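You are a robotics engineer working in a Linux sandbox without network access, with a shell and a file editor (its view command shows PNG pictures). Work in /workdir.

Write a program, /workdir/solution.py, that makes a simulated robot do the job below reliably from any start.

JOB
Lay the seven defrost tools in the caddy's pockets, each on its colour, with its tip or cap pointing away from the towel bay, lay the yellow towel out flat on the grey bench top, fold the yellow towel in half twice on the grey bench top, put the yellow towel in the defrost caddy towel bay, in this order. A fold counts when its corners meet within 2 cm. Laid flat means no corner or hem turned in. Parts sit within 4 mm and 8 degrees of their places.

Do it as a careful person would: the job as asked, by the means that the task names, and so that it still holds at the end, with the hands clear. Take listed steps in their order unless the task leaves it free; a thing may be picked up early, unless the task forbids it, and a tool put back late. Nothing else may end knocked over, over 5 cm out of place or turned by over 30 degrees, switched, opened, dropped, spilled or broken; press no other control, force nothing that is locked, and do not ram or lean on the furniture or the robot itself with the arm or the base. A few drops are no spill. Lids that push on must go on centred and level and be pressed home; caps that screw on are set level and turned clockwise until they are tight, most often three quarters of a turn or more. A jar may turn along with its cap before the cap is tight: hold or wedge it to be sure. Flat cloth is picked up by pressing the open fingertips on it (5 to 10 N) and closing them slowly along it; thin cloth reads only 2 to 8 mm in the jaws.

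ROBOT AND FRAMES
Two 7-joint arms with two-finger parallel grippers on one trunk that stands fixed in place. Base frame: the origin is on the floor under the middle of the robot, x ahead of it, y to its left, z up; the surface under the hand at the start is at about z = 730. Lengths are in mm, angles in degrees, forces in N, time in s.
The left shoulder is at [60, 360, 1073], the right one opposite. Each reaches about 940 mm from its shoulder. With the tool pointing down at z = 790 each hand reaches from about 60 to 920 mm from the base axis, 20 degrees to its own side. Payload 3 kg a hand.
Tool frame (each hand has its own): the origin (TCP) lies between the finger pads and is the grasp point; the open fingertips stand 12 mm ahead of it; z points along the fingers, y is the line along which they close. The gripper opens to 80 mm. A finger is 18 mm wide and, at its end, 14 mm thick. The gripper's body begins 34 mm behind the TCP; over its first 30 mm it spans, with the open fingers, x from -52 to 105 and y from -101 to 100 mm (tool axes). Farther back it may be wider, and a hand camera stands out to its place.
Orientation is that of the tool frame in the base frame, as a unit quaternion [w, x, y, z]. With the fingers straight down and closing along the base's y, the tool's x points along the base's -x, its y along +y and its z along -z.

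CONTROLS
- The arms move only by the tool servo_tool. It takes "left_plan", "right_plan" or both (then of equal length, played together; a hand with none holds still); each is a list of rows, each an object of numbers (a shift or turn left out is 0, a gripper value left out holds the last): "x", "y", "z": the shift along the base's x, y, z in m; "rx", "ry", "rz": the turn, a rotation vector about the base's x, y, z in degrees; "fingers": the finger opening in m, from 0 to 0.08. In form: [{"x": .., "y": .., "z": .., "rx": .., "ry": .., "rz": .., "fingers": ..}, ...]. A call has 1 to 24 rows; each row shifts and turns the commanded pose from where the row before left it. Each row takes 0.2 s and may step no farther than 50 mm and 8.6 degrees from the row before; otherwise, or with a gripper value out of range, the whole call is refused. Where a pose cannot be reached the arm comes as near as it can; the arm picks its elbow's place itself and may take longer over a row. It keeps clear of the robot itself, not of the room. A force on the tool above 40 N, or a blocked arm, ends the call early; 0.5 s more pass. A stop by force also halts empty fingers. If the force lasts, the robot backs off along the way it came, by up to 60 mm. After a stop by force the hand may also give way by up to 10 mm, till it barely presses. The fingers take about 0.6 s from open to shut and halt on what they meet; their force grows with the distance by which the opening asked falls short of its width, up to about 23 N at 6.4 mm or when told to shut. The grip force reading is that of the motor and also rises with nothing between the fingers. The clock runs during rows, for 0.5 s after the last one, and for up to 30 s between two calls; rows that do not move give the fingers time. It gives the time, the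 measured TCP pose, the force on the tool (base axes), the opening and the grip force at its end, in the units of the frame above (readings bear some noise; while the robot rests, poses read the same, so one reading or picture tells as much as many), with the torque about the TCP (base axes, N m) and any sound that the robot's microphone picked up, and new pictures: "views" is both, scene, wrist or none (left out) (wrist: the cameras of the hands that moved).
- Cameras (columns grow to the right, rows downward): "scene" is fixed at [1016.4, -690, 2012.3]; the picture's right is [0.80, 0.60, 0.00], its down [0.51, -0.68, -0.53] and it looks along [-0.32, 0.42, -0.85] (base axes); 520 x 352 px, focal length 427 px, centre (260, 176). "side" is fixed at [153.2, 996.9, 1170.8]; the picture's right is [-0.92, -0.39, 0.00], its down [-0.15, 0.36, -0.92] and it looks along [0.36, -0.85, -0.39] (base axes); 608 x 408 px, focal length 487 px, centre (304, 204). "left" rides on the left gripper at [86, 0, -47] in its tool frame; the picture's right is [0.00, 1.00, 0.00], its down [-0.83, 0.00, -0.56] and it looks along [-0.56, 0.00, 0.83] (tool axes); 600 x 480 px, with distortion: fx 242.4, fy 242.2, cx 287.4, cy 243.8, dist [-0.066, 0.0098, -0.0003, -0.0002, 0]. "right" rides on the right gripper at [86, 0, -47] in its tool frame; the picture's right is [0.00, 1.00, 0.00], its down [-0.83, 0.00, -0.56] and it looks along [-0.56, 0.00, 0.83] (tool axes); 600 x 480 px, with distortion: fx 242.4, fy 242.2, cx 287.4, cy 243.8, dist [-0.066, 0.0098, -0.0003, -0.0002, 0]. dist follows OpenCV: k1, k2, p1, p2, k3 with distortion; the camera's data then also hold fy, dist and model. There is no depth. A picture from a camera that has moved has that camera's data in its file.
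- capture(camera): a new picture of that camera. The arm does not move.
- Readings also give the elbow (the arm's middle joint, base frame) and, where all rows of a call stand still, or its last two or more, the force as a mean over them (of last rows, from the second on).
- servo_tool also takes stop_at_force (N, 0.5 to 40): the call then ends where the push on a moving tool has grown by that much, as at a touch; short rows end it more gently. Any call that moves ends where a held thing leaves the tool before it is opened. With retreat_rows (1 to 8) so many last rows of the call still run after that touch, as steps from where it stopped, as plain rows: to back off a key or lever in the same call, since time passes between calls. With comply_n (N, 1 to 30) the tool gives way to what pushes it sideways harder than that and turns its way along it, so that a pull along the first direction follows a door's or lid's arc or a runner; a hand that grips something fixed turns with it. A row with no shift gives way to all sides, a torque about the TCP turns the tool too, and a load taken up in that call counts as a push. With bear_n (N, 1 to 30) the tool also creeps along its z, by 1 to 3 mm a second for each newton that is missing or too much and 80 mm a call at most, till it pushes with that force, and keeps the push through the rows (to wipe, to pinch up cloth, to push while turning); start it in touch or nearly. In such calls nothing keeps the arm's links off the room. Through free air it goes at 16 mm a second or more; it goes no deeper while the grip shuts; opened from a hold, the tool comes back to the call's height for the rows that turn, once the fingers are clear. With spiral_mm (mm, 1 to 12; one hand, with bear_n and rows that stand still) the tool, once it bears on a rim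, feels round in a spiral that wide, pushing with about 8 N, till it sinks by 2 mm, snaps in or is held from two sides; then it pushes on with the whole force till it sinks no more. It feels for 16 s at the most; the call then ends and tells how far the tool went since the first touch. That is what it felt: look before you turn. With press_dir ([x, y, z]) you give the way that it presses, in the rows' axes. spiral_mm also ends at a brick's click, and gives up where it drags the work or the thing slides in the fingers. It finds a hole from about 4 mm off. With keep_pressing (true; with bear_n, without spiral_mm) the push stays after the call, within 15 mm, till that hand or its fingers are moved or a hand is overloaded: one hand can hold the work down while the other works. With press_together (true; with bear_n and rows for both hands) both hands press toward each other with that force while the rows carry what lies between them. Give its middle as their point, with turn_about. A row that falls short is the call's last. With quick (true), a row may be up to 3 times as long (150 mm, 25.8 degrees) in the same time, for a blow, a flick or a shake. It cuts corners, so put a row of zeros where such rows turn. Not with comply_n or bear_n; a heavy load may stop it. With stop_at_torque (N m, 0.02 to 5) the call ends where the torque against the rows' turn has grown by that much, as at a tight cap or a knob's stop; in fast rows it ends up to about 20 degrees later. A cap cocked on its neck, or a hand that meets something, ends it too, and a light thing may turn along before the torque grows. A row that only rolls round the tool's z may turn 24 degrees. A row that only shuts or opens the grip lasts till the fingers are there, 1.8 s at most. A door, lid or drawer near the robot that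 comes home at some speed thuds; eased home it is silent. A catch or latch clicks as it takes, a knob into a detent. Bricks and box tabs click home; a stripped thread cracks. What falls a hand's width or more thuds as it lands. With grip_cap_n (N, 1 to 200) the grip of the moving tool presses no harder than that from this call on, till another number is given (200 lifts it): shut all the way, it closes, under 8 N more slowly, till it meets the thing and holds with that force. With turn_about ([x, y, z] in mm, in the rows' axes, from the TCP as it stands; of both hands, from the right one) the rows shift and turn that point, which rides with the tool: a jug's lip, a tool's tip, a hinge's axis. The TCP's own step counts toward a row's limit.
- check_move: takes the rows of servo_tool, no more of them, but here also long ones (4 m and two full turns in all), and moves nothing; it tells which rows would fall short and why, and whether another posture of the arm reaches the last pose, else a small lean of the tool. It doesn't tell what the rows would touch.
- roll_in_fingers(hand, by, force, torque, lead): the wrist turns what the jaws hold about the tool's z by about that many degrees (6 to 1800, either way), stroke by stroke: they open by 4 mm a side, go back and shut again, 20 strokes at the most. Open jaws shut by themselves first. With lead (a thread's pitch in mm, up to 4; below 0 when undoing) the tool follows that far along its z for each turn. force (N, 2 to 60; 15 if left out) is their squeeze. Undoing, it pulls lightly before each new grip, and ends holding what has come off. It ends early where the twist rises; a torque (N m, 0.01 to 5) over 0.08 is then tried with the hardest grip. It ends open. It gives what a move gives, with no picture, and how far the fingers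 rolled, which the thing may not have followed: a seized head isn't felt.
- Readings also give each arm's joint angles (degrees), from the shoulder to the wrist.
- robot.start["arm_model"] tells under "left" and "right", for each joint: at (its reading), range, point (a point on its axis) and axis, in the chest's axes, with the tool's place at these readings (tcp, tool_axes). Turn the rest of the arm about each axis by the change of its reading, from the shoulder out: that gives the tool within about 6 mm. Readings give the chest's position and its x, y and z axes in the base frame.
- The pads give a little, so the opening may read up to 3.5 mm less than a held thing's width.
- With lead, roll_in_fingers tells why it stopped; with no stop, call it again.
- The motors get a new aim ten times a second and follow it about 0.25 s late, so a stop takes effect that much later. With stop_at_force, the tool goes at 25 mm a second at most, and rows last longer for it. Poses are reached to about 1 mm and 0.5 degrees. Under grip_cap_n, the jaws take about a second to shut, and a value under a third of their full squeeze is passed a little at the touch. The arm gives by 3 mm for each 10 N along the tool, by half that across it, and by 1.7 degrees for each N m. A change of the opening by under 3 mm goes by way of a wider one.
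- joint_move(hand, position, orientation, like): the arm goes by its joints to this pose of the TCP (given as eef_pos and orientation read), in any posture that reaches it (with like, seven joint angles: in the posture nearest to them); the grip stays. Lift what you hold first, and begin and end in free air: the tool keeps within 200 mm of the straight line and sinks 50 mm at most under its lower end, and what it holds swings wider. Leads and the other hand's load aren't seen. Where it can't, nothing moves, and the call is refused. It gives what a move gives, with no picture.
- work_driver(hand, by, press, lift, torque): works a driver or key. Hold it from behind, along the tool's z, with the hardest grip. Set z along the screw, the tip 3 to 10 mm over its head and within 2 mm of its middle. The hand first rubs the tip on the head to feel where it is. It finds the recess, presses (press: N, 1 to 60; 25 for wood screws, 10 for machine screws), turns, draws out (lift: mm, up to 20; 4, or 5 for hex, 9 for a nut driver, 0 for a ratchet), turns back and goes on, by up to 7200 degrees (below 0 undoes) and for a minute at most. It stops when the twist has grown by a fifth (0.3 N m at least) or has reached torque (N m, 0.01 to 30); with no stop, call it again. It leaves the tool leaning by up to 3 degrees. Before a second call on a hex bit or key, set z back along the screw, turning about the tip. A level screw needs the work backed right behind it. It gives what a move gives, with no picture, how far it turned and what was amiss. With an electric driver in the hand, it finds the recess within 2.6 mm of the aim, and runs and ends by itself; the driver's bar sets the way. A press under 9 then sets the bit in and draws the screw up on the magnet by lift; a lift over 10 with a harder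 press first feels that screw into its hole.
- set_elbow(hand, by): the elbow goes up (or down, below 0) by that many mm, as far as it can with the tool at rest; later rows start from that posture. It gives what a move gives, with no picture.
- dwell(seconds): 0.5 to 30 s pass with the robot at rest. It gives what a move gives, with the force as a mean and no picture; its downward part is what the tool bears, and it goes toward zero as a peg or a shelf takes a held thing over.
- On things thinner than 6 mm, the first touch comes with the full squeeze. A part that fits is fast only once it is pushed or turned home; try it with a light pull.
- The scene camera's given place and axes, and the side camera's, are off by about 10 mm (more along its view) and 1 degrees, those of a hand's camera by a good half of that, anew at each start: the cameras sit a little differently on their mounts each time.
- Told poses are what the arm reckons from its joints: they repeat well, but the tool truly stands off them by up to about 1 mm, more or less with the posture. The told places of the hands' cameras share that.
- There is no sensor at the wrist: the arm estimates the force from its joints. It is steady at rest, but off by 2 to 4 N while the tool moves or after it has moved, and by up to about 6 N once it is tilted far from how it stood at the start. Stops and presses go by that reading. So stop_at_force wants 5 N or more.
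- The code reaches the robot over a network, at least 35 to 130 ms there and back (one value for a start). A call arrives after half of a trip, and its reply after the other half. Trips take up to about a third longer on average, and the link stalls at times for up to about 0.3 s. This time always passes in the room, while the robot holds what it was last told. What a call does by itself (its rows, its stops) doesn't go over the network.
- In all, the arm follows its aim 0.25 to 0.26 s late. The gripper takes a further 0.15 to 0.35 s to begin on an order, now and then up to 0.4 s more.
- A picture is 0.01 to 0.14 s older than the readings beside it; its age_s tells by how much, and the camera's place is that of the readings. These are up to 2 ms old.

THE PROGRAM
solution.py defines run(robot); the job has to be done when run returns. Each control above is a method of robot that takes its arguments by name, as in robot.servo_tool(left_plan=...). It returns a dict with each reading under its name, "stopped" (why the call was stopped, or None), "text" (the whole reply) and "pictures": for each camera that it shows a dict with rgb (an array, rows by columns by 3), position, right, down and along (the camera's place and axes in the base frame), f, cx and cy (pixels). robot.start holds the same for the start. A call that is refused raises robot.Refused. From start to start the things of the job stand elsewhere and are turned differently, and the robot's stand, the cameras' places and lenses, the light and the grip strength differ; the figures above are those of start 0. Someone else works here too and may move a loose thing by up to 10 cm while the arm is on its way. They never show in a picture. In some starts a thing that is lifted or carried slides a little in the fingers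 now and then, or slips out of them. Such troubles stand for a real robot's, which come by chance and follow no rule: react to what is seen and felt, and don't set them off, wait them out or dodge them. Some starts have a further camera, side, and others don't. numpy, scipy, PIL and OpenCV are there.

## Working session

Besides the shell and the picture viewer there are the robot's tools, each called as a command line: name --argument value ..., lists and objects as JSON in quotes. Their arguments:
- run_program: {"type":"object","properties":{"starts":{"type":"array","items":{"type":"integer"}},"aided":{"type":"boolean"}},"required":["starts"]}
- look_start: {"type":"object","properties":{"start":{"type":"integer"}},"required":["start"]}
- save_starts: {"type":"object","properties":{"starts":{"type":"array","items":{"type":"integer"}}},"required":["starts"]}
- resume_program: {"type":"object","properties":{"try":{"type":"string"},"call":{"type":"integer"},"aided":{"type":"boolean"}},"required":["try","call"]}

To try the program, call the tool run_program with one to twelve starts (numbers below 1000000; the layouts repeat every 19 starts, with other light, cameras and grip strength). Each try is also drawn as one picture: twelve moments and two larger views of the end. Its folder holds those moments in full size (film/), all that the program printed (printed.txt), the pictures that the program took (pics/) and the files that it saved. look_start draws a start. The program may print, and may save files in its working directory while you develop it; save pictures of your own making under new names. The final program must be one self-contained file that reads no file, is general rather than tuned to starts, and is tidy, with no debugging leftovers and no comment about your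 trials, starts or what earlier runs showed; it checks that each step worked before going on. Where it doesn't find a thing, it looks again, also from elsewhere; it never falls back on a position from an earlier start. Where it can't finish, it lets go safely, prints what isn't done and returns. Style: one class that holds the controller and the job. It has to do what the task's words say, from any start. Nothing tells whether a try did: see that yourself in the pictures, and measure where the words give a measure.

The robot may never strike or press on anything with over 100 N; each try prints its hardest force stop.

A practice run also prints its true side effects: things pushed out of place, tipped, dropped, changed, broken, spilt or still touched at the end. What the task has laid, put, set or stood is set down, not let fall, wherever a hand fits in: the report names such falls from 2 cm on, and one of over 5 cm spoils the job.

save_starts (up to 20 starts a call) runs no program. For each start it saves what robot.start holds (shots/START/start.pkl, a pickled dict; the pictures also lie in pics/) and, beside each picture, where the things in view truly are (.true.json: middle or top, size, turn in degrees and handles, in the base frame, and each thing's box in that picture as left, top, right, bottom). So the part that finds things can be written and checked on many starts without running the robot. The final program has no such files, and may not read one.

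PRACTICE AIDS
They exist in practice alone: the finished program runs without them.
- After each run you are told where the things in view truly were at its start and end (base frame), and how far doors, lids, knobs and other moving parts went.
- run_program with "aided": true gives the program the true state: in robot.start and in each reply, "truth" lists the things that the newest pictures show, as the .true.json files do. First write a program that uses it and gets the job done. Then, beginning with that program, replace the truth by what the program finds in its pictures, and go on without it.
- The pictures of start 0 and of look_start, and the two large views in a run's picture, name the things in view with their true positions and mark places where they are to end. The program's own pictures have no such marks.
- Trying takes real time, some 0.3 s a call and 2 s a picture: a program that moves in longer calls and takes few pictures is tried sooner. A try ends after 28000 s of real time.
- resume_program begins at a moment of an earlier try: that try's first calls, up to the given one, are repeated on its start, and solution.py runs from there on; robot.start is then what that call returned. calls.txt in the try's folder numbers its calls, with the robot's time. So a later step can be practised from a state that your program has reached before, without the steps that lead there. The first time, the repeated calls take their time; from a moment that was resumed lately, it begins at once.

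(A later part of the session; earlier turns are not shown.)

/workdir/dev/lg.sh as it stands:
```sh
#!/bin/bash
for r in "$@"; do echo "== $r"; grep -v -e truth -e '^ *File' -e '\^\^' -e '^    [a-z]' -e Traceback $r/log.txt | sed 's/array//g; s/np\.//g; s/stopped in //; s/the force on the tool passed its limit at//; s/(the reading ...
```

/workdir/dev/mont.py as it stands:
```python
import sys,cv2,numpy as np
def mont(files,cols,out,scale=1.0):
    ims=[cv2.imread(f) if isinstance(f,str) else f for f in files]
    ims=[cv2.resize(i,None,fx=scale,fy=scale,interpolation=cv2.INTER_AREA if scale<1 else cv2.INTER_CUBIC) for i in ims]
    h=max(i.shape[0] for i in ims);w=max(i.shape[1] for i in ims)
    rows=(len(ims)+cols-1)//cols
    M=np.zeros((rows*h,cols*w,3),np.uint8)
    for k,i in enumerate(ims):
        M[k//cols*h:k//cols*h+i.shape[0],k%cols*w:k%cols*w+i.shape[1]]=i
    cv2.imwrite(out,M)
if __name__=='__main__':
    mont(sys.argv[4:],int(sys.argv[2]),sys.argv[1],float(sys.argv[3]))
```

```bash
cd /workdir; cat dev/cloth.py
```

```text
    # ----------------------------------------------------- seeing the towel

    def towel_outline(self, view, z):
        """The towel's outline on the bench, a point per mm, and whether all of it is in sight."""
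        rgb = cv2.GaussianBlur(view["rgb"].astype(np.float32), (0, 0), 0.8)
        red, green, blue = rgb[..., 0], rgb[..., 1], rgb[..., 2]
        yellow = (np.minimum(red, 1.15 * green) - blue) / (np.maximum(red, green) + 14.0)
        yellow[green < 0.45 * red] = 0.0
        low, size, scale = np.array([150.0, -1150.0]), (1000.0, 1600.0), 1.5
        sight = self.from_above(view, self.unblocked(view), low, size, scale, z) > 250
        mask = (self.from_above(view, yellow, low, size, scale, z) > 0.36) & sight
        pockets = self.in_caddy([(30, -150), (185, -150), (185, 150), (30, 150)])
        mask = mask.astype(np.uint8)
        cv2.fillConvexPoly(mask, np.round((pockets - low)[:, ::-1] / scale).astype(np.int32), 0)
        mask = cv2.morphologyEx(mask, cv2.MORPH_CLOSE, np.ones((5, 5), np.uint8))
        contours, _ = cv2.findContours(mask, cv2.RETR_EXTERNAL, cv2.CHAIN_APPROX_NONE)
        contour = max(contours, key=cv2.contourArea, default=None)
        if contour is None or cv2.contourArea(contour) * scale ** 2 < 5000.0:
            return None, False
        cells = contour[:, 0, ::-1]
        whole = bool(cv2.erode(sight.astype(np.uint8), np.ones((5, 5), np.uint8))[cells[:, 0], cells[:, 1]].all())
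        points = low + cells * scale
        if cross2(points, np.roll(points, -1, 0)).sum() < 0:
            points = points[::-1]
        points = sum(np.roll(points, shift, 0) for shift in (-1, 0, 1)) / 3
        points = np.vstack([points, points[:1]])
        run = np.concatenate([[0.0], np.cumsum(np.linalg.norm(np.diff(points, axis=0), axis=1))])
        marks = np.arange(0.0, run[-1], 1.0)
        return np.column_stack([np.interp(marks, run, points[:, axis]) for axis in (0, 1)]), whole

    @staticmethod
    def corners_of(outline):
        """The outline's convex corners: place, the two legs, the angle and how far the legs run straight."""
        count = len(outline)
        before, after = np.roll(outline, 24, 0) - outline, np.roll(outline, -24, 0) - outline
        angles = np.degrees(np.arctan2(cross2(after, before), (after * before).sum(1))) % 360
        corners = []
        for index in np.flatnonzero(angles < 132):
            if np.argmin(angles[(index + np.arange(-22, 23)) % count]) != 22:
                continue
            legs, bases, runs = [], [], []
            for way in (1, -1):
                points = outline[(index + way * np.arange(8, min(420, count // 2))) % count]
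                near = points[:32]
                leg = np.linalg.svd(near - near.mean(0), full_matrices=False)[2][0]
                leg = leg * np.sign(leg @ (near[-1] - near[0]))
                astray = np.abs(cross2(leg, points - near.mean(0))) > 2.2 + 0.07 * np.arange(len(points))
                legs.append(leg)
                bases.append(near.mean(0))
                runs.append(8 + (int(np.argmax(astray)) if astray.any() else len(points)))
            place, sine, blunt = outline[index], cross2(legs[0], legs[1]), 20.0
            if sine > 0.3 and min(runs) > 38:
                meet = bases[0] + legs[0] * cross2(bases[1] - bases[0], legs[1]) / sine
                blunt = float(np.linalg.norm(meet - place))
            if blunt < 7.0:
                place = meet
            else:
                legs = [unit(outline[(index + way * 40) % count] - place) for way in (1, -1)]
            angle = angle_between(*legs)
            corners.append({"at": place, "legs": legs, "runs": runs, "angle": angle, "inward": unit(legs[0] + legs[1]),
                            "square": bool(abs(angle - 90) < 13 and blunt < 7.0)})
        return corners

    def find_towel(self, expected, lowest=430.0, layers=1):
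        """Looks at the towel from above until all of it is in sight; if it is not there, searches the bench."""
        places = [expected, (600.0, -350.0), (550.0, -700.0), (800.0, -400.0), (480.0, -50.0)]
        for place in places:
            height = lowest
            for _ in range(3):
                view = self.look("right", place, height)
                outline, whole = self.towel_outline(view, BENCH + CLOTH * layers)
                if outline is None:
                    break
                if whole:
                    area = cross2(outline, np.roll(outline, -1, 0)).sum() / 2
                    return {"outline": outline, "corners": self.corners_of(outline), "area": area, "view": view,
                            "centre": (outline.min(0) + outline.max(0)) / 2}
                place, height = (outline.min(0) + outline.max(0)) / 2, height + 50.0
        raise Trouble("the towel was not found")

    @staticmethod
    def rectangle_of(towel):
        """The best rectangle round the towel: its corners, its sides (long first) and how far the outline falls inside."""
        outline = towel["outline"]
        box = cv2.boxPoints(cv2.minAreaRect(outline.astype(np.float32))).astype(float)
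        sides = np.linalg.norm(box - np.roll(box, -1, 0), axis=1)[:2]
        corner_gap = max(np.linalg.norm(outline - corner, axis=1).min() for corner in box)
        inside = np.min([np.abs(cross2(unit(box[(k + 1) % 4] - box[k]), outline - box[k])) for k in range(4)], axis=0)
        return box, np.sort(sides)[::-1], max(corner_gap, inside.max())

    def is_flat(self, towel):
        _, sides, fault = self.rectangle_of(towel)
        square = sum(corner["square"] for corner in towel["corners"])
        return (square == 4 and fault < 14.0 and towel["area"] > 0.945 * TOWEL_LONG * TOWEL_SHORT
                and sides[0] > TOWEL_LONG - 12 and sides[1] > TOWEL_SHORT - 12)

    # --------------------------------------------------- handling the towel

    def cloth_area(self):
        """Where the towel is worked: x of the near edge, and y of the side toward the caddy."""
        corners = self.in_caddy([(-175, -135), (175, -135)])
        return self.caddy[0] - 205.0, corners[:, 1].min() - 75.0

    def press(self, hands, newtons):
        for _ in range(5):
            self.servo(**{hand + "_plan": [{}] * 3 for hand in hands}, bear_n=newtons)
            if all(self.force(hand)[2] > newtons - 2.5 for hand in hands):
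                return

    def pinch(self, grips, width, layers, newtons, roll=0.0):
        """Presses the open fingertips on the cloth and shuts them; returns the hands that got nothing.

        Each grip is (xy, yaw, inward); a roll lowers the finger that is on the outer side.
        """
        poses = {}
        for hand, (xy, yaw, inward) in grips.items():
            place = at(xy, BENCH + TIP + CLOTH * layers + 3.0)
            rotation = self.within_reach(hand, place, turn(np.cross(at(inward, 0.0), UP), roll) @ down(yaw), most=16.0)
            poses[hand] = (place - at(TIP * rotation[:2, 2], 0.0), rotation)
            self.hop(hand, poses[hand][0] + 40.0 * UP, rotation, clearance=150.0, fingers=width)
        self.follow({hand: [(place + 16.0 * UP, None)] for hand, (place, _) in poses.items()}, step=25.0)
        self.travel({hand: [pose] for hand, pose in poses.items()}, step=5.0, stop_at_force=8.0)
        self.press(grips, newtons)
        rows = [{"fingers": width / 2000.0}, {"fingers": 0.0}]
        if self.servo(**{hand + "_plan": rows for hand in grips}, bear_n=newtons):
            self.servo(**{hand + "_plan": [{}, {"fingers": 0.0}] for hand in grips}, bear_n=newtons - 2.0)
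        self.travel({hand: [(self.position(hand) + 14.0 * UP, None)] for hand in grips}, step=7.0, fingers=0.0, settle=1)
        return [hand for hand in grips if not 1.0 < self.opening(hand) < 30.0]

    def take(self, grips, width=46.0):
        """Pinches a single layer with each of these hands, trying again farther in where a hand got nothing."""
        missing = list(grips)
        for deeper, newtons in ((0.0, 8.0), (4.0, 9.0), (10.0, 10.0)):
            missing = self.pinch({hand: (xy + deeper * inward, yaw, inward) for hand, (xy, yaw, inward) in grips.items()
                                  if hand in missing}, width, 1, newtons)
            if not missing:
                return
        raise Trouble("the towel could not be pinched")

    def carry(self, paths, step=28.0, **options):
        """Moves hands that hold the cloth, leaning them where the reach needs it and keeping their bodies off the bench."""
        def pose(hand, place, rotation):
            rotation = self.within_reach(hand, place, rotation)
            body = np.array([(x, y, -34.0) for x in (-52.0, 105.0) for y in (-100.0, 100.0)]) @ rotation[2]
            return at(place, max(place[2], BENCH + 8.0 - body.min())), rotation

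        self.follow({hand: [pose(hand, *mark) for mark in path] for hand, path in paths.items()},
                    step=step, tolerance=40.0, **options)
        if any(self.opening(hand) < 1.0 for hand in paths):
            raise Trouble("the towel slipped from the fingers")

    def let_go(self, hands, width=50.0):
        self.set_fingers(hands, width)
        self.travel({hand: [(self.position(hand) + 30.0 * UP, None), (self.position(hand) + 120.0 * UP, None)]
                     for hand in hands}, step=40.0)

    def corner_grip(self, hand, corner, final, end):
        """A pinch astride the corner's bisector, and the yaw at which that bisector points along final."""
        yaw, change = heading(corner["inward"]), wrap(final - heading(corner["inward"]))
        low, high = WRIST_TURN[hand]
        swing = heading(end - SHOULDER[hand][:2]) - heading(corner["at"] - SHOULDER[hand][:2])

        def room(option):
            first = self.wrist_turn(hand, corner["at"], option)
            last = first + change - swing
            return min(first - low, high - first, last - low, high - last)

        yaw = max((yaw, yaw + 180.0), key=room)
        return (corner["at"] + 35.0 * corner["inward"], yaw, corner["inward"]), yaw + change

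    def can_pinch(self, hand, xy):
        near, _ = self.cloth_area()
        place = at(xy, BENCH + TIP)
        return (self.stretch(hand, place, self.within_reach(hand, place, down(), most=14.0)) <= REACH
                and np.linalg.norm(xy - SHOULDER[hand][:2]) > 250.0 and xy[0] > near - 5.0 and self.from_caddy(xy)[1] < -170.0)

    def can_take(self, hand, corner):
        return self.can_pinch(hand, corner["at"] + 30.0 * corner["inward"])

    def draw_out(self, towel, tip):
        """Hangs the towel from one point and lays it down lengthwise, so that its farthest corner trails."""
        near, side = self.cloth_area()
        x = max(near + 170.0, 480.0)
        if tip is None:
            outline = towel["outline"]
            cells = np.mgrid[outline[:, 0].min():outline[:, 0].max():8, outline[:, 1].min():outline[:, 1].max():8]
            shape = outline.astype(np.float32)
            xy = max((cell for cell in cells.reshape(2, -1).T if self.can_pinch("right", cell)),
                     key=lambda cell: cv2.pointPolygonTest(shape, tuple(cell), True), default=towel["centre"])
            yaw = final = 0.0
            if self.pinch({"right": (xy, yaw, toward(90.0))}, 46.0, 6, 8.0):
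                raise Trouble("the heap could not be pinched")
        else:
            grip, final = self.corner_grip("right", tip, -90.0, np.array([x, side]))
            yaw = grip[1]
            self.take({"right": grip})
        final = final if self.wrist_room("right", np.array([x, side]), final) > 0 else final + 30.0
        self.carry({"right": [(at(self.position("right"), BENCH + 220.0), down(yaw)),
                              (at((x, -760.0), BENCH + 510.0), down(final)),
                              (at((x, -830.0), BENCH + 500.0), down(final))]}, step=36.0, settle=3)
        self.carry({"right": [(at((x, -770.0), BENCH + 460.0), down(final)), (at((x, -370.0), BENCH + 230.0), down(final)),
                              (at((x, side - 60.0), BENCH + 45.0), down(final)),
                              (at((x, side - 30.0), BENCH + 28.0), down(final))]}, step=32.0)
        self.let_go(["right"])
        return np.array([x, side - 250.0])

    def spread(self, grips, finals, lane, span, drop, start, end, width):
        """Takes the towel with both hands, stretches it between them and lays it down while they go from start to end."""
        lanes = {"left": lane, "right": lane - span}
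        self.hop("right", at(grips["right"][0], BENCH + 150.0), down(grips["right"][1]), tolerance=60.0)
        self.take(grips, width)
        sign = np.sign(end - start)
        way = [(start, drop + 25.0), (start + sign * 60.0, drop - 10.0), (end - sign * 35.0, 36.0), (end, 19.0)]
        self.carry({hand: [(self.position(hand) + 90.0 * UP, down(grips[hand][1])),
                           (at((start, lanes[hand]), BENCH + drop + 60.0), down(finals[hand]))] for hand in HANDS},
                   settle=4)
        self.carry({hand: [(at((x, lanes[hand]), BENCH + z), down(finals[hand])) for x, z in way] for hand in HANDS},
                   step=24.0)
        self.let_go(HANDS)
        self.park("left")
        return np.array([end - sign * drop / 2, lane - span / 2])

    def spread_diagonal(self, pair):
        """Stretches the towel between two opposite corners, which leaves it doubled along that diagonal."""
        near, side = self.cloth_area()
        start, grips, finals = max(near - 100.0, 270.0), {}, {}
        for hand, corner, final, y in zip(HANDS, pair, (-90.0, 90.0), (side - 25.0, side - 450.0)):
            grips[hand], finals[hand] = self.corner_grip(hand, corner, final, np.array([start + 170.0, y]))
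        span = float(np.clip(np.linalg.norm(grips["left"][0] - grips["right"][0]), 420.0, 428.0))
        return self.spread(grips, finals, side - 25.0, span, 240.0, start, max(near + 240.0, start + 300.0), 46.0)

    def spread_hem(self, pair, away):
        """Hangs the towel from a long hem and lays it flat, going away from the robot or toward it."""
        near, side = self.cloth_area()
        line = unit(pair[1]["at"] - pair[0]["at"])
        inward = toward(heading(line) + (-90.0 if away else 90.0))
        grips, span = {}, TOWEL_LONG - 2.0 - 2 * HEM_GRIP[1]
        for hand, corner, along in zip(HANDS, pair, (line, -line)):
            depth = HEM_GRIP[0] if corner["square"] else 22.0
            grips[hand] = (corner["at"] + HEM_GRIP[1] * along + depth * inward, heading(along), inward)
            span -= 0.0 if corner["square"] else 6.0
        hem = max(near, 345.0)
        start, end = (max(hem - 50.0, 300.0), hem + 271.0) if away else (hem + 345.0, hem + 25.0)
        return self.spread(grips, {"left": -90.0, "right": 90.0}, side - 45.0, span, TOWEL_SHORT - 20.0, start, end, 44.0)

    def corner_pairs(self, towel):
        """Pairs of corners that the left and the right hand can take together, with the distance between them."""
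        tips = [corner for corner in towel["corners"] if corner["angle"] < 105]
        for first in tips:
            for second in tips:
                if (first["at"][1] - second["at"][1] > 220.0 and self.can_take("left", first)
                        and self.can_take("right", second)):
                    yield (first, second), float(np.linalg.norm(first["at"] - second["at"]))

    def long_hem(self, towel):
        """The pair of corners that most surely ends a long hem, and whether the towel lies toward the robot from it."""
        best = None
        for pair, distance in self.corner_pairs(towel):
            square = [corner for corner in pair if corner["square"]]
            if not square or not (340.0 if len(square) == 2 else 370.0) < distance < TOWEL_LONG + 14:
                continue
            line = unit(pair[1]["at"] - pair[0]["at"])
            askew = [min(angle_between(leg, line * way) for leg in corner["legs"]) for corner, way in zip(pair, (1, -1))]
            if max(askew) > 25.0:
                continue
            score = 60.0 * len(square) - sum(askew) - 0.5 * abs(distance - TOWEL_LONG)
            if best is None or score > best[0]:
                best = (score, pair, cross2(line, towel["centre"] - pair[0]["at"]) < 0)
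        return best and best[1:]

    def hem_contrast(self, towel, start, end):
        """How strongly the edge of a layer shows along about this line on the towel."""
        view, shape = towel["view"], towel["outline"].astype(np.float32)
        shade = np.log(view["rgb"][..., :2].astype(np.float32).sum(2) + 10.0)
        along, across = np.linspace(0.0, 1.0, 50)[:, None], np.arange(-26.0, 26.1, 1.0)
        normal = toward(heading(end - start) + 90.0)
        points = (start * (1 - along) + end * along)[:, None] + across[:, None] * normal
        pixels = self.project(view, np.dstack([points, np.full(points.shape[:2], BENCH + 2 * CLOTH)])).astype(np.float32)
        bends = np.diff(cv2.GaussianBlur(cv2.remap(shade, pixels[..., 0], pixels[..., 1], cv2.INTER_LINEAR), (3, 1), 0), 2)
        bends *= np.array([[cv2.pointPolygonTest(shape, tuple(point), True) > 7.0 for point in row[1:-1]] for row in points])
        columns = range(4, bends.shape[1] - 4)
        lines = (np.round(np.linspace(first, last, 50)).astype(int) for first in columns for last in columns)
        return max(np.abs(bends[np.arange(50)[:, None], line[:, None] + np.arange(-4, 5)].mean(0)).sum() for line in lines)

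    def upper_ear(self, towel):
        """Of a towel doubled along its diagonal toward the robot: the upper layer's corner and the ends of the fold."""
        outline, corners = towel["outline"], [corner["at"] for corner in towel["corners"]]
        if len(corners) < 3 or not 0.41 < towel["area"] / (TOWEL_LONG * TOWEL_SHORT) < 0.66:
            return None
        ends = max(((a, b) for a in corners for b in corners if a[1] >= b[1]), key=lambda e: np.linalg.norm(e[0] - e[1]))
        line = unit(ends[1] - ends[0])
        normal = toward(heading(line) - 90.0)
        depths = (outline - ends[0]) @ normal
        if np.linalg.norm(ends[1] - ends[0]) < 440.0 or normal[0] > -0.8 or depths.min() < -35.0 or depths.max() < 165.0:
            return None
        ears = []
        for tip, way in zip(ends, (1.0, -1.0)):
            ideal = (ends[0] + ends[1]) / 2 + way * 70.0 * line + 240.0 * normal
            place = outline[np.argmin(np.linalg.norm(outline - ideal - 25.0 * normal, axis=1))]
            ear = min(towel["corners"], key=lambda corner: np.linalg.norm(corner["at"] - place))
            if not ear["square"] or np.linalg.norm(ear["at"] - place) > 25.0:
                ear = {"at": place, "inward": -normal}
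            aim = (ideal + ear["at"]) / 2
            ears.append((self.hem_contrast(towel, aim + 0.3 * (tip - aim), aim + 0.65 * (tip - aim)), ear))
        ear = max(ears, key=lambda found: found[0])[1]
        return (ear, ends) if self.can_take("right", ear) else None

    def turn_over(self, ear, ends):
        """Opens the doubled towel like a book."""
        normal = toward(heading(ends[1] - ends[0]) + 90.0)
        yaw = heading(normal) + 90.0
        yaw -= 180.0 if self.wrist_room("right", ear["at"], yaw) < 25.0 else 0.0
        self.take({"right": (ear["at"] + 26.0 * ear["inward"], yaw, ear["inward"])}, 44.0)
        grip = self.position("right")[:2]
        depth = normal @ (ends[0] - grip)
        arch = [(0.12, 0.25), (0.45, 0.55), (1.0, 0.7), (1.5, 0.55), (1.88, 0.25), (2.08, 0.0)]
        self.carry({"right": [(at(grip + ahead * depth * normal, BENCH + 26.0 + up * depth), down(yaw))
                              for ahead, up in arch]}, step=30.0)
        self.let_go(["right"])
        return (ends[0] + ends[1]) / 2

    def next_cloth_step(self, towel, done):
        """The step that should bring the towel nearer to lying flat, as its name and what it takes hold of."""
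        share = towel["area"] / (TOWEL_LONG * TOWEL_SHORT)
        last = done[-1] if done else None
        hem = self.long_hem(towel) if share > 0.67 else None
        if hem and done[-3:] != ["hem"] * 3:
            return "hem", hem
        ear = self.upper_ear(towel) if last == "diagonal" or share > 0.5 else None
        if ear and done[-2:] != ["ear"] * 2:
            return "ear", ear
        pair, distance = max(self.corner_pairs(towel), key=lambda found: found[1], default=(None, 0.0))
        if distance > 455.0 and last != "diagonal" and (pair[1]["angle"] > 65.0 or share > 0.46):
            return "diagonal", (pair,)

        def promise(corner):
            if last == "diagonal":
                return -corner["at"][0]
            return -corner["at"][1] if last == "draw" else np.linalg.norm(corner["at"] - towel["centre"])

        tips = [corner for corner in towel["corners"] if corner["angle"] < 115 and self.can_take("right", corner)]
        if done[-4:] == ["draw"] * 4 and len(done) % 2 == 0:
            tips = [corner for corner in tips if abs(corner["at"][1] - towel["centre"][1]) < 170.0]
        return "draw", (towel, max(tips, key=lambda corner: 100.0 * corner["square"] + promise(corner), default=None))

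    def lay_flat(self, expected):
        """Works the towel open: drawn out by a corner, stretched along its diagonal, opened, and laid by a long hem."""
        steps = {"draw": self.draw_out, "diagonal": self.spread_diagonal, "ear": self.turn_over, "hem": self.spread_hem}
        done = []
        for _ in range(self.most):
            towel = self.find_towel(expected)
            if self.is_flat(towel) and self.lies_for_folding(towel):
                return towel
            name, arguments = self.next_cloth_step(towel, done)
            done.append(name)
            try:
                expected = steps[name](*arguments)
            except Trouble as trouble:
                print(f"while laying the towel out: {trouble}")
                self.put_cloth_down()
        raise Trouble("the towel could not be laid flat")

    def lies_for_folding(self, towel):
        """Whether the towel's long hems run across in front of the robot, where both hands can take them."""
        corners = self.towel_corners(towel)
        near, side = self.cloth_area()
        hem = corners[0] - corners[1]
        return (np.linalg.norm(hem) > 350.0 and abs(heading(hem) - 90.0) < 10.0 and -35.0 < corners[0, 1] - side + 15.0 < 30.0
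                and np.all(np.abs(corners[:2, 0] - max(near, 345.0) - 10.0) < 25.0))

    def put_cloth_down(self):
        """Lowers whatever cloth the hands still hold to the free bench and clears the hands."""
        near, side = self.cloth_area()
        holding = [hand for hand in HANDS if 1.0 < self.opening(hand) < 30.0]
        if holding:
            span = float(np.linalg.norm(self.position("left") - self.position("right"))) if len(holding) == 2 else 0.0
            lanes = {"left": side - 110.0, "right": side - (110.0 + min(span, 400.0) if span else 330.0)}
            self.travel({hand: [(at((near + 130.0, lanes[hand]), max(self.position(hand)[2], BENCH + 100.0)), None),
                                (at((near + 130.0, lanes[hand]), BENCH + 75.0), None)] for hand in holding}, step=25.0)
        self.let_go(HANDS, 60.0)
        self.park("left")
```

```bash
cd /workdir; cat dev/fold.py dev/e4.py dev/e2.py dev/vs.py dev/t7.py dev/t11.py dev/t19.py dev/bench.py; cat dev/see.py
```

```text
    # ---------------------------------------------------- folding the towel

    def towel_corners(self, towel):
        """The corners of a rectangular towel: near left, near right, far left, far right."""
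        box, _, _ = self.rectangle_of(towel)
        found = [corner["at"] for corner in towel["corners"]]
        places = []
        for ideal in box:
            nearest = min(found, key=lambda place: np.linalg.norm(place - ideal), default=ideal)
            places.append(nearest if np.linalg.norm(nearest - ideal) < 25.0 else ideal)
        places.sort(key=lambda place: place[0])
        return np.array(sorted(places[:2], key=lambda place: -place[1]) + sorted(places[2:], key=lambda place: -place[1]))

    def corner_shift(self, hand, expected, layers):
        """How far a corner of the part that lies on the bench has been dragged, as this hand's camera sees it."""
        outline, _ = self.towel_outline(self.photograph(hand), BENCH + CLOTH * layers)
        shifts = [corner["at"] - expected for corner in ([] if outline is None else self.corners_of(outline))
                  if abs(corner["angle"] - 90.0) < 25.0]
        shift = min(shifts, key=np.linalg.norm, default=None)
        return shift if shift is not None and np.linalg.norm(shift) < 45.0 else None

    def lay_over(self, targets, layers, drag):
        """Carries the held hem in a slack arch and lays it down. Each target is (xy, yaw, the corner that it meets)."""
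        low = BENCH + TIP + 2 * layers * CLOTH + 5.0
        starts = {hand: self.position(hand)[:2] for hand in targets}
        yaws = {hand: heading(-self.rotation(hand)[:, 0]) for hand in targets}

        def arch(hand, end, marks):
            way, spin = end - starts[hand], wrap(targets[hand][1] - yaws[hand])
            return [(at(starts[hand] + ahead * way, low + up * np.linalg.norm(way)), down(yaws[hand] + spin * ahead))
                    for ahead, up in marks]

        ends = {hand: xy + drag * unit(starts[hand] - xy) for hand, (xy, _, _) in targets.items()}
        self.carry({hand: arch(hand, ends[hand], self.p["arch"][:4]) for hand in targets}, step=22.0, settle=1)
        for hand, (xy, _, corner) in targets.items():
            shift = self.corner_shift(hand, corner, layers)
            ends[hand] = ends[hand] if shift is None else xy + shift
        self.carry({hand: arch(hand, ends[hand], self.p["arch"][4:]) for hand in targets}, step=18.0, settle=1)
        self.let_go(list(targets), 70.0)

    def fold_lengthwise(self, towel):
        """First fold: both hands lay the near hem on the far one."""
        corners = self.towel_corners(towel)
        grips, targets = {}, {}
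        for index, hand in enumerate(HANDS):
            near, far = corners[index], corners[2 + index]
            way, along, far_along = unit(far - near), unit(corners[1 - index] - near), unit(corners[3 - index] - far)
            grips[hand] = (near + HEM_GRIP[0] * way + HEM_GRIP[1] * along, heading(along), way)
            targets[hand] = (far - self.p["b"] * way + HEM_GRIP[1] * far_along, heading(far_along), far)
        self.hop("right", at(grips["right"][0], BENCH + 150.0), down(grips["right"][1]), tolerance=60.0)
        self.take(grips, 44.0)
        self.lay_over(targets, 1, 14.0)
        self.park("left")
        return self.find_towel((corners.mean(0) + corners[2:].mean(0)) / 2, 300.0, 2)

    def fold_across(self, towel):
        """Second fold: the right hand lays the end that is farther from the caddy on the other."""
        corners = self.towel_corners(towel)
        hem, far_hem = unit(corners[1] - corners[3]), unit(corners[0] - corners[2])
        inward, far_inward = toward(heading(hem) - 90.0), toward(heading(far_hem) + 90.0)
        grip = (corners[3] + 65.0 * hem + self.p["a2"] * inward, heading(-hem), inward)
        if self.pinch({"right": grip}, self.p["w2"], 2, 11.0, self.p["roll"]) or self.opening("right") < 6.5:
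            raise Trouble("both layers could not be pinched")
        target = corners[2] + 65.0 * far_hem + self.p["b2"] * far_inward
        self.lay_over({"right": (target, heading(-far_hem), corners[2])}, 2, 20.0)
        return self.find_towel((corners.mean(0) + corners[[0, 2]].mean(0)) / 2, 260.0, 4)

    def put_in_bay(self, towel):
        """Lifts the folded towel by a ridge along its middle, lowers it into the bay and smooths the ridge out."""
        corners = self.towel_corners(towel)
        yaw = heading(corners[[1, 3]].mean(0) - corners[[0, 2]].mean(0))
        self.park("right")
        if self.pinch({"left": (corners.mean(0), yaw, toward(yaw + 90.0))}, 60.0, 4, 22.0) or self.opening("left") < 11.0:
            raise Trouble("the folded towel could not be pinched")
        bay, rotation = self.in_caddy(BAY_CENTRE), down(self.caddy[2] - 90.0)
        self.carry({"left": [(at(self.position("left"), BENCH + 175.0), down(yaw)), (at(bay, BENCH + 175.0), rotation),
                             (at(bay, BAY_FLOOR + 90.0), rotation)]}, settle=1)
        self.carry({"left": [(at(bay, BAY_FLOOR + 32.0), rotation)]}, step=10.0)
        self.press(["left"], self.p["n3"])
        self.servo(left_plan=[{"fingers": opening} for opening in (0.03, 0.05, 0.07)], bear_n=self.p["n3"])
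        self.let_go(["left"], 70.0)
from harness import *
from e3 import nextvar
def spread4(j):
    c=np.array(j.tw()[0]); return c.tolist(),(c.max(0)-c.min(0)).tolist()
def snap(j,tag):
    j.robot.capture(camera='scene'); j.say(tag,*spread4(j),j.position('left').round(),j.opening('left'))
def tr(j,t,axis='x',off=30.,w=60.,n=22.,tilt=0.,n3=0.,low=30.,hang=105.,pat=True):
    c=j.towel_corners(t); m=c.mean(0); snap(j,'before')
    along=unit(c[[0,2]].mean(0)-c[[1,3]].mean(0)); out=toward(heading(along)-90) if axis=='x' else along
    yaw=heading(out)-90; j.park('right')
    j.pinch({'left':(m-off*out,yaw,out)},w,4,n)
    bay=j.in_caddy(BAY_CENTRE); o=toward(j.caddy[2]+(0 if axis=='x' else 90)); R=down(heading(o)-90); Rt=turn(np.cross(at(o,0),UP),-tilt)@R
    half=75. if axis=='x' else 100.; end=bay-off*o; first=bay+(half-5)*o
    j.carry({'left':[(at(j.position('left')[:2]+(half+off)*.3*out,BENCH+30+.6*hang),down(yaw)),(at(j.position('left')[:2]+(half+off)*.6*out,BENCH+hang+90),down(yaw)),(at(first,BENCH+hang+90),Rt)]},settle=2)
    snap(j,'hang'); j.move('right',at(bay+(-60,-330),BENCH+150),down(80.,-25.),tolerance=80.) if axis=='x' else None
    j.carry({'left':[(at(first,BAY_FLOOR+hang+12),Rt),(at(first+.55*(end-first),BAY_FLOOR+low+.5*(hang-low)),Rt)]},step=15.)
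    j.tag='land'; j.photograph('right' if axis=='x' else 'left')
    j.carry({'left':[(at(end,BAY_FLOOR+low+8),Rt),(at(end,BAY_FLOOR+low),R)]},step=15.)
    snap(j,'down')
    if n3:
        j.press(['left'],n3); j.servo(left_plan=[{'fingers':x} for x in (.03,.05,.07)],bear_n=n3)
    j.let_go(['left'],70.); snap(j,'let'); j.tag='bay'; j.look('left',bay,260.)
def go(robot,run,V,e=(570.,-100.)):
    j=Dev(robot); j.recall(run); v=nextvar(V); log('VARIANT',v)
    guard(lambda:tr(j,j.find_towel(e,300.,4),**v))
from harness import *
def go(robot):
    j=Dev(robot); j.most=9
    def f():
        j.calibrate(); b=j.robot.truth['defrost caddy towel bay']; log('true caddy',b['top'][0]+72,b['top'][1])
        t=j.lay_flat((680.,-380.)); j.say('FLAT')
        t=j.fold_lengthwise(t); j.say('ONCE'); t=j.fold_across(t); j.say('FOLDED'); j.put_in_bay(t); j.tag='bay'; j.look('left',j.in_caddy((-72,0)),260.); j.say('BAY',j.tw())
    guard(f)
"""vs.py 'glob' 'filter-expr on list V' cols scale [crop]"""
import sys,pickle,cv2,numpy as np,glob
sys.path.insert(0,'/workdir/dev')
from mont import mont
def load(f):
    d=pickle.load(open(f,'rb')); d['rgb']=cv2.imdecode(d['rgb'],1); d['k']=int(f[-7:-4]); return d
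if __name__=='__main__':
    cols=int(sys.argv[3]); sc=float(sys.argv[4]); crop=eval(sys.argv[5]) if len(sys.argv)>5 else None; ims=[]
    for r in sorted(glob.glob(sys.argv[1])):
        V=sorted(glob.glob(r+'/v/*.pkl')); T=lambda tag:[f for f in V if tag in pickle.load(open(f,'rb'))['tag']]
        sel=eval(sys.argv[2])
        for f in sel:
            d=load(f); im=np.ascontiguousarray(d['rgb'][:,:,::-1])
            if crop: im=np.ascontiguousarray(im[crop[1]:crop[3],crop[0]:crop[2]])
            cv2.putText(im,f"{r.split('start')[-1]}:{d['k']} {d['tag']}",(3,int(12/sc)),0,.4/sc,(0,255,255),max(1,int(1/sc))); ims.append(im)
        if len(glob.glob(sys.argv[1]))>1:
            while len(ims)%cols: ims.append(np.zeros((8,8,3),np.uint8))
    mont(ims,cols,'/workdir/dev/m1.png',sc)
import sys,pickle,glob,numpy as np,re
sys.path.insert(0,'/workdir/dev')
from job import *
from vs import load
class R: start={}
def J(d):
    j=DefrostJob(R); j.caddy=d['caddy']; j.mount[d['hand']]=d['mount']; return j
def towel(j,d,layers=1):
    o,w=j.towel_outline(d,BENCH+4*layers)
    return {"outline":o,"corners":j.corners_of(o),"area":cross2(o,np.roll(o,-1,0)).sum()/2,"view":d,"centre":(o.min(0)+o.max(0))/2}
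if __name__=='__main__':
  for r in sorted(glob.glob(sys.argv[1])):
    L=open(r+'/log.txt').read(); done=[]; out=[]
    for m in re.finditer(r'\[(\d+) c.*\] (DRAW|TURN|SPREAD)(.*)',L):
        k=int(m[1])-1; d=load(f'{r}/v/{k:03d}.pkl'); j=J(d); t=towel(j,d)
        was={'DRAW':'draw','TURN':'ear'}.get(m[2],'hem' if '280.0' in m[3] else 'diagonal')
        n,a=j.next_cloth_step(t,done); done.append(was); out.append(f'{k}:{was[:3]}'+('' if n==was else '>'+n.upper()))
    print(r[5:],*out)
import sys,pickle,time
sys.path.insert(0,'/workdir/dev')
from t2 import *
def tpose(t,roll=0):
    R=turn('z',t['yaw']+90); return np.array(t['centre'])-R@[0,0,t['size'][2]/2],R
def overlay(j,v,n,pose,sc=3,size=(130,100)):
    img,ol=j.draw_tool(v,n,pose); c=np.vstack([p for _,p in ol.values()]); c=((c.min(0)+c.max(0))/2).astype(int)
    M=np.array([[sc,0,sc*(size[0]-c[0])],[0,sc,sc*(size[1]-c[1])]],float)
    im=cv2.warpAffine(np.ascontiguousarray(v['rgb'][:,:,::-1]),M,(int(2*size[0]*sc),int(2*size[1]*sc)),flags=cv2.INTER_CUBIC)
    im=(255*(im/255.)**.7).astype(np.uint8)
    for _,p in ol.values(): cv2.polylines(im,[np.round(16*(p@M[:,:2].T+M[:,2])).astype(np.int32)],True,(255,0,255),1,cv2.LINE_AA,4)
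    return im
def rpy(R): return Rotation.from_matrix(R).as_euler('ZYX',degrees=True)
np.set_printoptions(precision=1,suppress=True,linewidth=200)
if __name__=='__main__':
  L=pickle.load(open('runs/004_start1/log.pkl','rb'))
  cad,mount=pickle.load(open('dev/cal1.pkl','rb'))
  N=['frost scraper','seal brush','de-icer spray','drain bung','door wedge','probe thermometer','seal wax stick']
  ims=[]
  for k,n in enumerate(N):
    j=old(L[0])[0]; j.mount=mount; V=[old(L[10+4*k+i])[1] for i in range(4)]
    t=[t for t in L[10+4*k]['truth'] if t['name']==n][0]; p0=tpose(t)
    j.fit_tool(V,n,p0); t0=time.time(); p,s=j.fit_tool(V,n,p0)
    print(n,p[0]+p[1]@[0,0,t['size'][2]/2]-t['centre'],rpy(p0[1].T@p[1]),round(s,2),j.colour_match(V,n,p),time.time()-t0)
    ims+=[overlay(j,v,n,p,1.9,(125,72)) for v in V]
  mont(ims,4,'dev/m1.png',1)
from bench import *
from mont import mont
ims=[]
C=eval(sys.argv[2])
for r,k,tag,F,cal in groups(sys.argv[1]):
  for st,kk,n in C:
    if r.endswith('start%d'%st) and k==kk:
        j,V,T=setup(F,cal); t=T[n]; c=np.array(t['centre'][:2]); j.tools={o:tpose(T[o]) for o in SHAPES if o in T and o!=n}
        col=SOUGHT[n][0]; hid=[(o,p) for o,p in j.tools.items() if any(col==q[0] for q in SHAPES[o])]
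        P=j.colour_patches(V,col,c-150,(300.,300.),hid); print(st,k,n,c,t['tilt'],P)
        for p in P[:3]:
            q,s=j.pose_at(V,n,p); print('   ',p,s,q and errs(j,n,q,t))
        q,s=j.fit_tool(V,n,tpose(t)); print('   true',s,j.colour_match(V,n,q),errs(j,n,q,t))
        for v in (V[:2] if tag[0]!='s' else V[::3]):
            ims.append(overlay(j,v,n,q,2,(110,100)))
            w=dict(v); w['rgb']=(np.dstack([j.colour_map(v,col),j.colour_map(v,'white')*.5,j.colour_map(v,col)])*255).astype(np.uint8)
            ims.append(overlay(j,w,n,q,2,(110,100)))
mont(ims,4,'dev/m1.png',1)
from t13 import *
from t11 import tpose
import job,os
def groups(pat):
    for r in sorted(glob.glob(pat)):
        F=sorted(glob.glob(r+'/v/*.pkl')); tags=[pickle.load(open(f,'rb'))['tag'] for f in F]
        cf=r+'/cal2.pkl'
        if not os.path.exists(cf):
            V=[load(f) for f in F[:11]]; j=J(V[0]); j.caddy,j.mount=pickle.load(open(r+'/cal.pkl','rb')); j.fit_pockets(V,POCKETS,HANDS,(3.,2.,2.)); pickle.dump((j.caddy,j.mount),open(cf,'wb'))
        cal=pickle.load(open(cf,'rb')); k=11; seen=set()
        while k<len(F):
            t=tags[k]; n={'sur':4,'ins':2,'che':2}.get(t[:3],1)
            if t not in seen and tags[k:k+n]==[t]*n:
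                seen.add(t); yield r,k,t,F[k:k+n],cal
            k+=n
def setup(F,cal):
    V=[load(f) for f in F]; j=J(V[0]); j.caddy,j.mount=cal[0].copy(),dict(cal[1]); return j,V,{t['name']:t for v in V for t in v['truth']}
def errs(j,n,p,t):
    y=rpy(p[1]); return np.array([*(p[0]+p[1][:,2]*t['size'][2]/2-t['centre']),wrap(y[0]-t['yaw']-90) if t['tilt']<60 else 0,angle_between(p[1][:,2],UP)-t['tilt']])
if __name__=='__main__':
  mode=sys.argv[2]; E={}; SC={}
  for r,k,tag,F,cal in groups(sys.argv[1]):
    if not tag.startswith(mode): continue
    j,V,T=setup(F,cal)
    for n in (SOUGHT if mode=='sur' else [tag.split(' ',1)[1]]):
        if n not in T: continue
        t=T[n]
        if mode=='sur': p=j.find_tool(V,n,j.in_caddy((0,300))-(360,260),(720.,520.))
        elif mode=='ins':
            j.tools={o:tpose(T[o]) for o in SHAPES if o in T and o!=n}; p=j.find_tool(V,n,np.array(t['centre'][:2])-150,(300.,300.))
        else: p,s=j.fit_tool(V,n,j.home(n),(6.,4.,3.,2.),spread=(6.,6.,4.,3.,4.,4.))
        if p is None: print(r[5:],k,n,'NONE',t['centre']); continue
        j.tools[n]=p; e=errs(j,n,p,t); sc=(j.fit_tool(V,n,p,(2.,))[1],j.colour_match(V,n,p)[1])
        if np.abs(e[:3]).max()>3.5 or abs(e[3])>4 or abs(e[4])>12 or (mode=='che' and not j.is_home(n)): print(r[5:],k,n,e,rpy(p[1]),'T%d'%t['tilt'],'%.2f %.2f'%sc)
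        else: E.setdefault(n,[]).append(e); SC.setdefault(n,[]).append(sc)
  for n in E: print('%-18s'%n,len(E[n]),np.mean(E[n],0),np.std(E[n],0),'share',(100*np.min(SC[n],0)).round(),(100*np.mean(SC[n],0)).round())
    # ----------------------------------------------------- seeing the caddy

    @staticmethod
    def chroma(rgb):
        """Red against green and yellow against blue, whatever the brightness."""
        red, green, blue = np.moveaxis(np.asarray(rgb, np.float32), -1, 0)
        total = red + green + blue + 60.0
        return np.stack([(red - green) / total, ((red + green) / 2 - blue) / total], -1)

    def match_pockets(self, view):
        """The caddy's pose that best explains the row of colours in a view, and how well it does."""
        low, size, scale = np.array([150.0, -450.0]), (900.0, 1300.0), 3.0
        image = self.from_above(view, self.chroma(view["rgb"]), low, size, scale, POCKET_FLOOR)
        image += np.random.default_rng(0).normal(0.0, 0.01, image.shape).astype(np.float32)
        best = (-1.0, None)
        for yaw in np.arange(-40.0, 41.0, 4.0):
            rotation = turn("z", yaw)[:2, :2]
            half = np.ceil(np.abs(rotation) @ (66.0, 130.0) / scale).astype(int)
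            pattern = np.full((*(2 * half + 1), 3), (60, 70, 95), np.uint8)
            for x, y, length, width, colour in POCKETS.values():
                box = (x - 99.5, y) + np.array([(-1, -1), (1, -1), (1, 1), (-1, 1)]) * (length / 2, width / 2)
                cv2.fillConvexPoly(pattern, np.round(box @ rotation.T / scale + half)[:, ::-1].astype(np.int32), colour)
            scores = cv2.matchTemplate(image, self.chroma(pattern), cv2.TM_CCOEFF_NORMED)
            cell = np.unravel_index(np.argmax(scores), scores.shape)
            if scores[cell] > best[0]:
                best = (float(scores[cell]), np.append(low + (cell + half) * scale - 99.5 * toward(yaw), yaw))
        return best

    def pocket_edges(self, view, names, reach):
        """Points on these pockets' outlines, the pixels near which they show, and the directions across them there."""
        points, normals = [], []
        for name in set(names) - {"drain bung"}:
            x, y, length, width, _ = POCKETS[name]
            for normal, depth, span in ((0, length, width), (90, width, length), (180, length, width), (270, width, length)):
                for along in np.linspace(-0.5, 0.5, max(3, int(span / 8))) * (span - 8.0):
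                    points.append(at((x, y) + toward(normal) * (depth / 2 + 0.25) + toward(normal + 90) * along, 0.0))
                    normals.append(at(toward(normal), 0.0))
        floor, normals = np.array(points) + (POCKET_FLOOR - BENCH) * UP, np.array(normals)
        rim = floor + POCKET_MARGIN * normals + (RIM - POCKET_FLOOR) * UP
        low, high, side, out = (self.project(view, self.in_caddy(p))
                                for p in (floor, rim, floor + np.cross(normals, UP), floor + normals))
        across = (side - low)[:, ::-1] * (1.0, -1.0)
        across *= (np.sign((across * (out - low)).sum(1)) / np.maximum(np.linalg.norm(across, axis=1), 1e-6))[:, None]
        gap = ((high - low) * across).sum(1)
        hidden = (gap < 0)[:, None]
        steps = np.arange(-reach - 1.0, reach + 1.01, 0.25)
        lines = (np.where(hidden, high, low)[:, None] + steps[:, None] * across[:, None]).astype(np.float32)
        colours = cv2.remap(view["rgb"].astype(np.float32), lines[..., 0], lines[..., 1], cv2.INTER_CUBIC)
        inner, outer = colours[:, :-8], colours[:, 8:]
        contrast = np.linalg.norm(inner - outer, axis=2) * (outer.max(2) < inner.max(2) + 20.0)
        clear = cv2.remap(self.unblocked(view), lines[..., 0], lines[..., 1], cv2.INTER_NEAREST).min(1) > 0
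        good = clear & (contrast.max(1) > 22.0) & ((gap < 0) | (gap > 1.2))
        found = lines[np.arange(len(lines)), contrast.argmax(1) + 4]
        return np.where(hidden, rim, floor)[good], found[good], across[good]

    def adjust_to_pockets(self, views, edges, hands):
        """Fits the caddy's pose and these hands' camera mounts to edge points; returns the share of them that agree."""
        spread = np.tile([6.0, 6.0, 8.0, 0.8, 0.8, 0.8], len(hands))

        def misfit(values):
            self.caddy = values[:3]
            self.mount.update(zip(hands, values[3:].reshape(-1, 6)))
            return np.concatenate([((self.project(view, self.in_caddy(points)) - found) * across).sum(1)
                                   for view, (points, found, across) in zip(views, edges)] + [0.5 * values[3:] / spread])

        if sum(len(points) for points, _, _ in edges) < 12:
            return 0.0
        fit = least_squares(misfit, np.concatenate([self.caddy] + [self.mount[hand] for hand in hands]),
                            loss="soft_l1", f_scale=0.3, max_nfev=40)
        return float(np.mean(np.abs(misfit(fit.x)) < 0.8))

    def fit_pockets(self, views, names, hands=(), reaches=(8.0, 5.0, 3.0, 2.0)):
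        for reach in reaches:
            agreement = self.adjust_to_pockets(views, [self.pocket_edges(view, names, reach) for view in views], hands)
        return agreement

    def find_caddy(self):
        """Searches the bench from high up for the row of pockets."""
        for place in ((520.0, 170.0), (560.0, -100.0), (520.0, 420.0), (620.0, 170.0)):
            view = self.look("left", place, 440.0)
            score, self.caddy = self.match_pockets(view)
            if score > 0.6:
                return view
        raise Trouble("the caddy was not found")

    def calibrate(self):
        """Finds the caddy and, from views of its pockets from several sides, how each camera sits on its hand."""
        # Each look: the point looked at in the caddy's frame, the hand's yaw, the camera's height and the hand's pitch.
        looks = {"left": (((75, 0), 0, 200, 10), ((75, 130), 0, 230, 10), ((75, -130), 0, 230, 10), ((75, 0), 60, 215, 12),
                          ((75, 0), -75, 215, 12), ((75, 0), -150, 400, 5)),
                 "right": (((75, -40), 0, 260, 5), ((75, -210), 0, 300, 5), ((75, -50), 45, 380, 20),
                           ((75, -50), 105, 300, 5))}
        for _ in range(3):
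            self.park("right")
            views = [self.find_caddy()]
            for hand in HANDS:
                views += [self.look(hand, self.in_caddy(point), height, yaw + self.caddy[2], pitch, 8.0)
                          for point, yaw, height, pitch in looks[hand]]
                self.park(hand)
            edges = []
            for view in views:
                self.caddy = self.match_pockets(view)[1]
                self.fit_pockets([view], POCKETS, [view["hand"]])
                edges.append(self.pocket_edges(view, POCKETS, 2.0))
                self.mount[view["hand"]] = np.zeros(6)
            self.adjust_to_pockets(views, edges, HANDS)
            if self.fit_pockets(views, POCKETS, HANDS, reaches=(3.0, 2.0)) > 0.75:
                return
            self.mount = {hand: np.zeros(6) for hand in HANDS}
        raise Trouble("the cameras could not be calibrated on the caddy")
```

```bash
cd /workdir; W=170 dev/lg.sh runs/028_start38 | grep -v -e 'grip put_in_pocket' -e straighten | head -70; python3 dev/vs.py 'runs/028_start38' "T('hover seal brush')[:4]+T('hover door')[:2]" 3 0.7
```

```text
== runs/028_start38
[11 c25 t38 r90] CAL [535.07, 169.75, 0.04] {'left': [0.83, 0.36, -8.08, -0.42, -0.26, 0.06], 'right': [-6.17, 3.36, -2.31, 0.06, 0.27, 0.23]}
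[15 c33 t0 r116] survey door wedge err [-0.5 -0.3 0.6] dyaw 0.7 pitch 0 roll -1 (T0)
[15 c33 t0 r116] survey drain bung err [-1.3 -0.7 0.8] dyaw 0.3 pitch -1 roll 1 (T0)
[15 c33 t0 r116] survey de-icer spray err [-0.4 -0.7 1. ] dyaw 0.2 pitch -1 roll -2 (T0)
[15 c33 t0 r116] survey probe thermometer err [-0.5 -0.3 0.5] dyaw 0.5 pitch 0 roll -2 (T0)
[15 c33 t0 r116] survey seal wax stick err [-1. -0.7 -0.1] dyaw 0.1 pitch -13 roll 3 (T12)
[15 c33 t0 r116] survey seal brush err [-0.6 -0.7 0.6] dyaw -174.4 pitch -2 roll -89 (T90)
[15 c33 t0 r116] survey frost scraper err [-0.6 0.2 0.6] dyaw -0.3 pitch 0 roll 1 (T0)
[15 c33 t0 r117] GO door wedge
[17 c37 t0 r130] inspect door wedge err [-0.5 -0.7 0.7] dyaw 0.4 pitch 1 roll -0 (T0) 0.91
With the door wedge: it is not where it was seen.
[18 c39 t0 r140] GO door wedge
[20 c43 t0 r156] inspect door wedge err [-0.7 -0.5 0.3] dyaw 0.4 pitch 0 roll 1 (T0) 0.97
[22 c51 t0 r191] held [-0.3 0. 0.8] [ 0. -0.8 -0. ] err [ 0.3 0. -0.2] dyaw 0.1 pitch -1 roll -0 (T1) 21.4
[22 c56 t88 r203] GO drain bung
[24 c60 t0 r216] inspect drain bung err [-0.4 -0.9 1.7] dyaw 0.4 pitch -2 roll -1 (T0) 0.84
[26 c68 t0 r247] held [-0.5 -0. 0.2] [-0. 0.2 -0. ] err [-0.8 -0.1 0.9] dyaw -0.1 pitch 0 roll -0 (T3) 21.1
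[26 c73 t113 r258] GO de-icer spray
[28 c77 t0 r270] inspect de-icer spray err [-0.3 -0.4 0.8] dyaw 0.1 pitch -1 roll -0 (T0) 0.86
[30 c85 t0 r299] held [-0.6 -0.1 0.2] [-0. 1. 0.1] err [ 0.7 -0.1 0.4] dyaw -0.0 pitch 1 roll 0 (T1) 33.4
[30 c90 t137 r312] GO probe thermometer
[32 c94 t0 r322] inspect probe thermometer err [-0.5 -0.7 0.5] dyaw -0.1 pitch -0 roll 1 (T0) 0.85
[34 c102 t0 r349] held KEPT [0. 0. 0.] [0. 0. 0.] BAD [-1.2 -0.4 6.9] dyaw 0.1 pitch -0 roll -0 (T2) 26.9
 STOP 105 row 4 (left hand): the force on the tool changed by as much as was asked
[34 c107 t160 r364] GO seal wax stick
[36 c111 t0 r376] inspect seal wax stick err [-0.4 -0.3 -0.5] dyaw 0.1 pitch -13 roll 4 (T12) 0.84
[38 c119 t0 r406] held [-0.2 -0.1 0.5] [ 0.1 -0.2 0. ] err [-0. -0.2 1.5] dyaw -0.1 pitch 0 roll 0 (T3) 23.0
 STOP 122 row 4 (left hand): the force on the tool changed by as much as was asked
[38 c124 t187 r421] GO frost scraper
[40 c128 t0 r432] inspect frost scraper err [-0.4 -0.4 1.3] dyaw -0.1 pitch -0 roll 1 (T0) 0.84
[42 c136 t0 r456] held [-0.8 -0.1 0.4] [ 0.1 -0.2 0. ] err [ 0.1 -0.2 0.5] dyaw 0.4 pitch -0 roll 0 (T0) 21.1
[42 c141 t210 r469] GO seal brush
[44 c145 t0 r480] inspect seal brush err [-0.6 0.3 0.4] dyaw -173.7 pitch 1 roll -90 (T90) 0.77
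 STOP 149 row 7 (left hand): the force on the tool changed by as much as was asked
[45 c152 t227 r502] grip hand_over BAD [ -0.6 -0.7 -14.7] dyaw -30.7 pitch 1 roll -90 (T90) room 10.5 open 40 got 16.8 F 45 [-49.3 -8.8 19.7] [ -0. 10. -90.]
[45 c168 t268 r592] GO seal brush
[47 c174 t0 r625] inspect seal brush err [-0.6 -0.7 1.5] dyaw 0.1 pitch -2 roll -1 (T0) 0.81
With the seal brush: it is not where it was seen.
[48 c176 t0 r634] GO seal brush
[50 c184 t0 r672] inspect seal brush err [-0.6 -0.8 1.9] dyaw 0.2 pitch -2 roll -1 (T0) 0.74
With the seal brush: it is not where it was seen.
[51 c186 t0 r683] GO seal brush
[53 c193 t0 r715] inspect seal brush err [-0.7 -1. 1.9] dyaw 0.1 pitch -2 roll -1 (T0) 0.76
With the seal brush: it is not where it was seen.
[54 c195 t0 r724] GO seal brush
[56 c204 t0 r776] inspect seal brush err [-0.5 -0.8 1.5] dyaw 0.1 pitch -2 roll -1 (T0) 0.80
With the seal brush: it is not where it was seen.
[57 c206 t0 r785] GO seal brush
[59 c214 t0 r829] inspect seal brush err [-0.4 -0.6 1.7] dyaw 0.2 pitch -2 roll -1 (T0) 0.75
With the seal brush: it is not where it was seen.
[60 c216 t0 r839] DONE ['seal brush']
```

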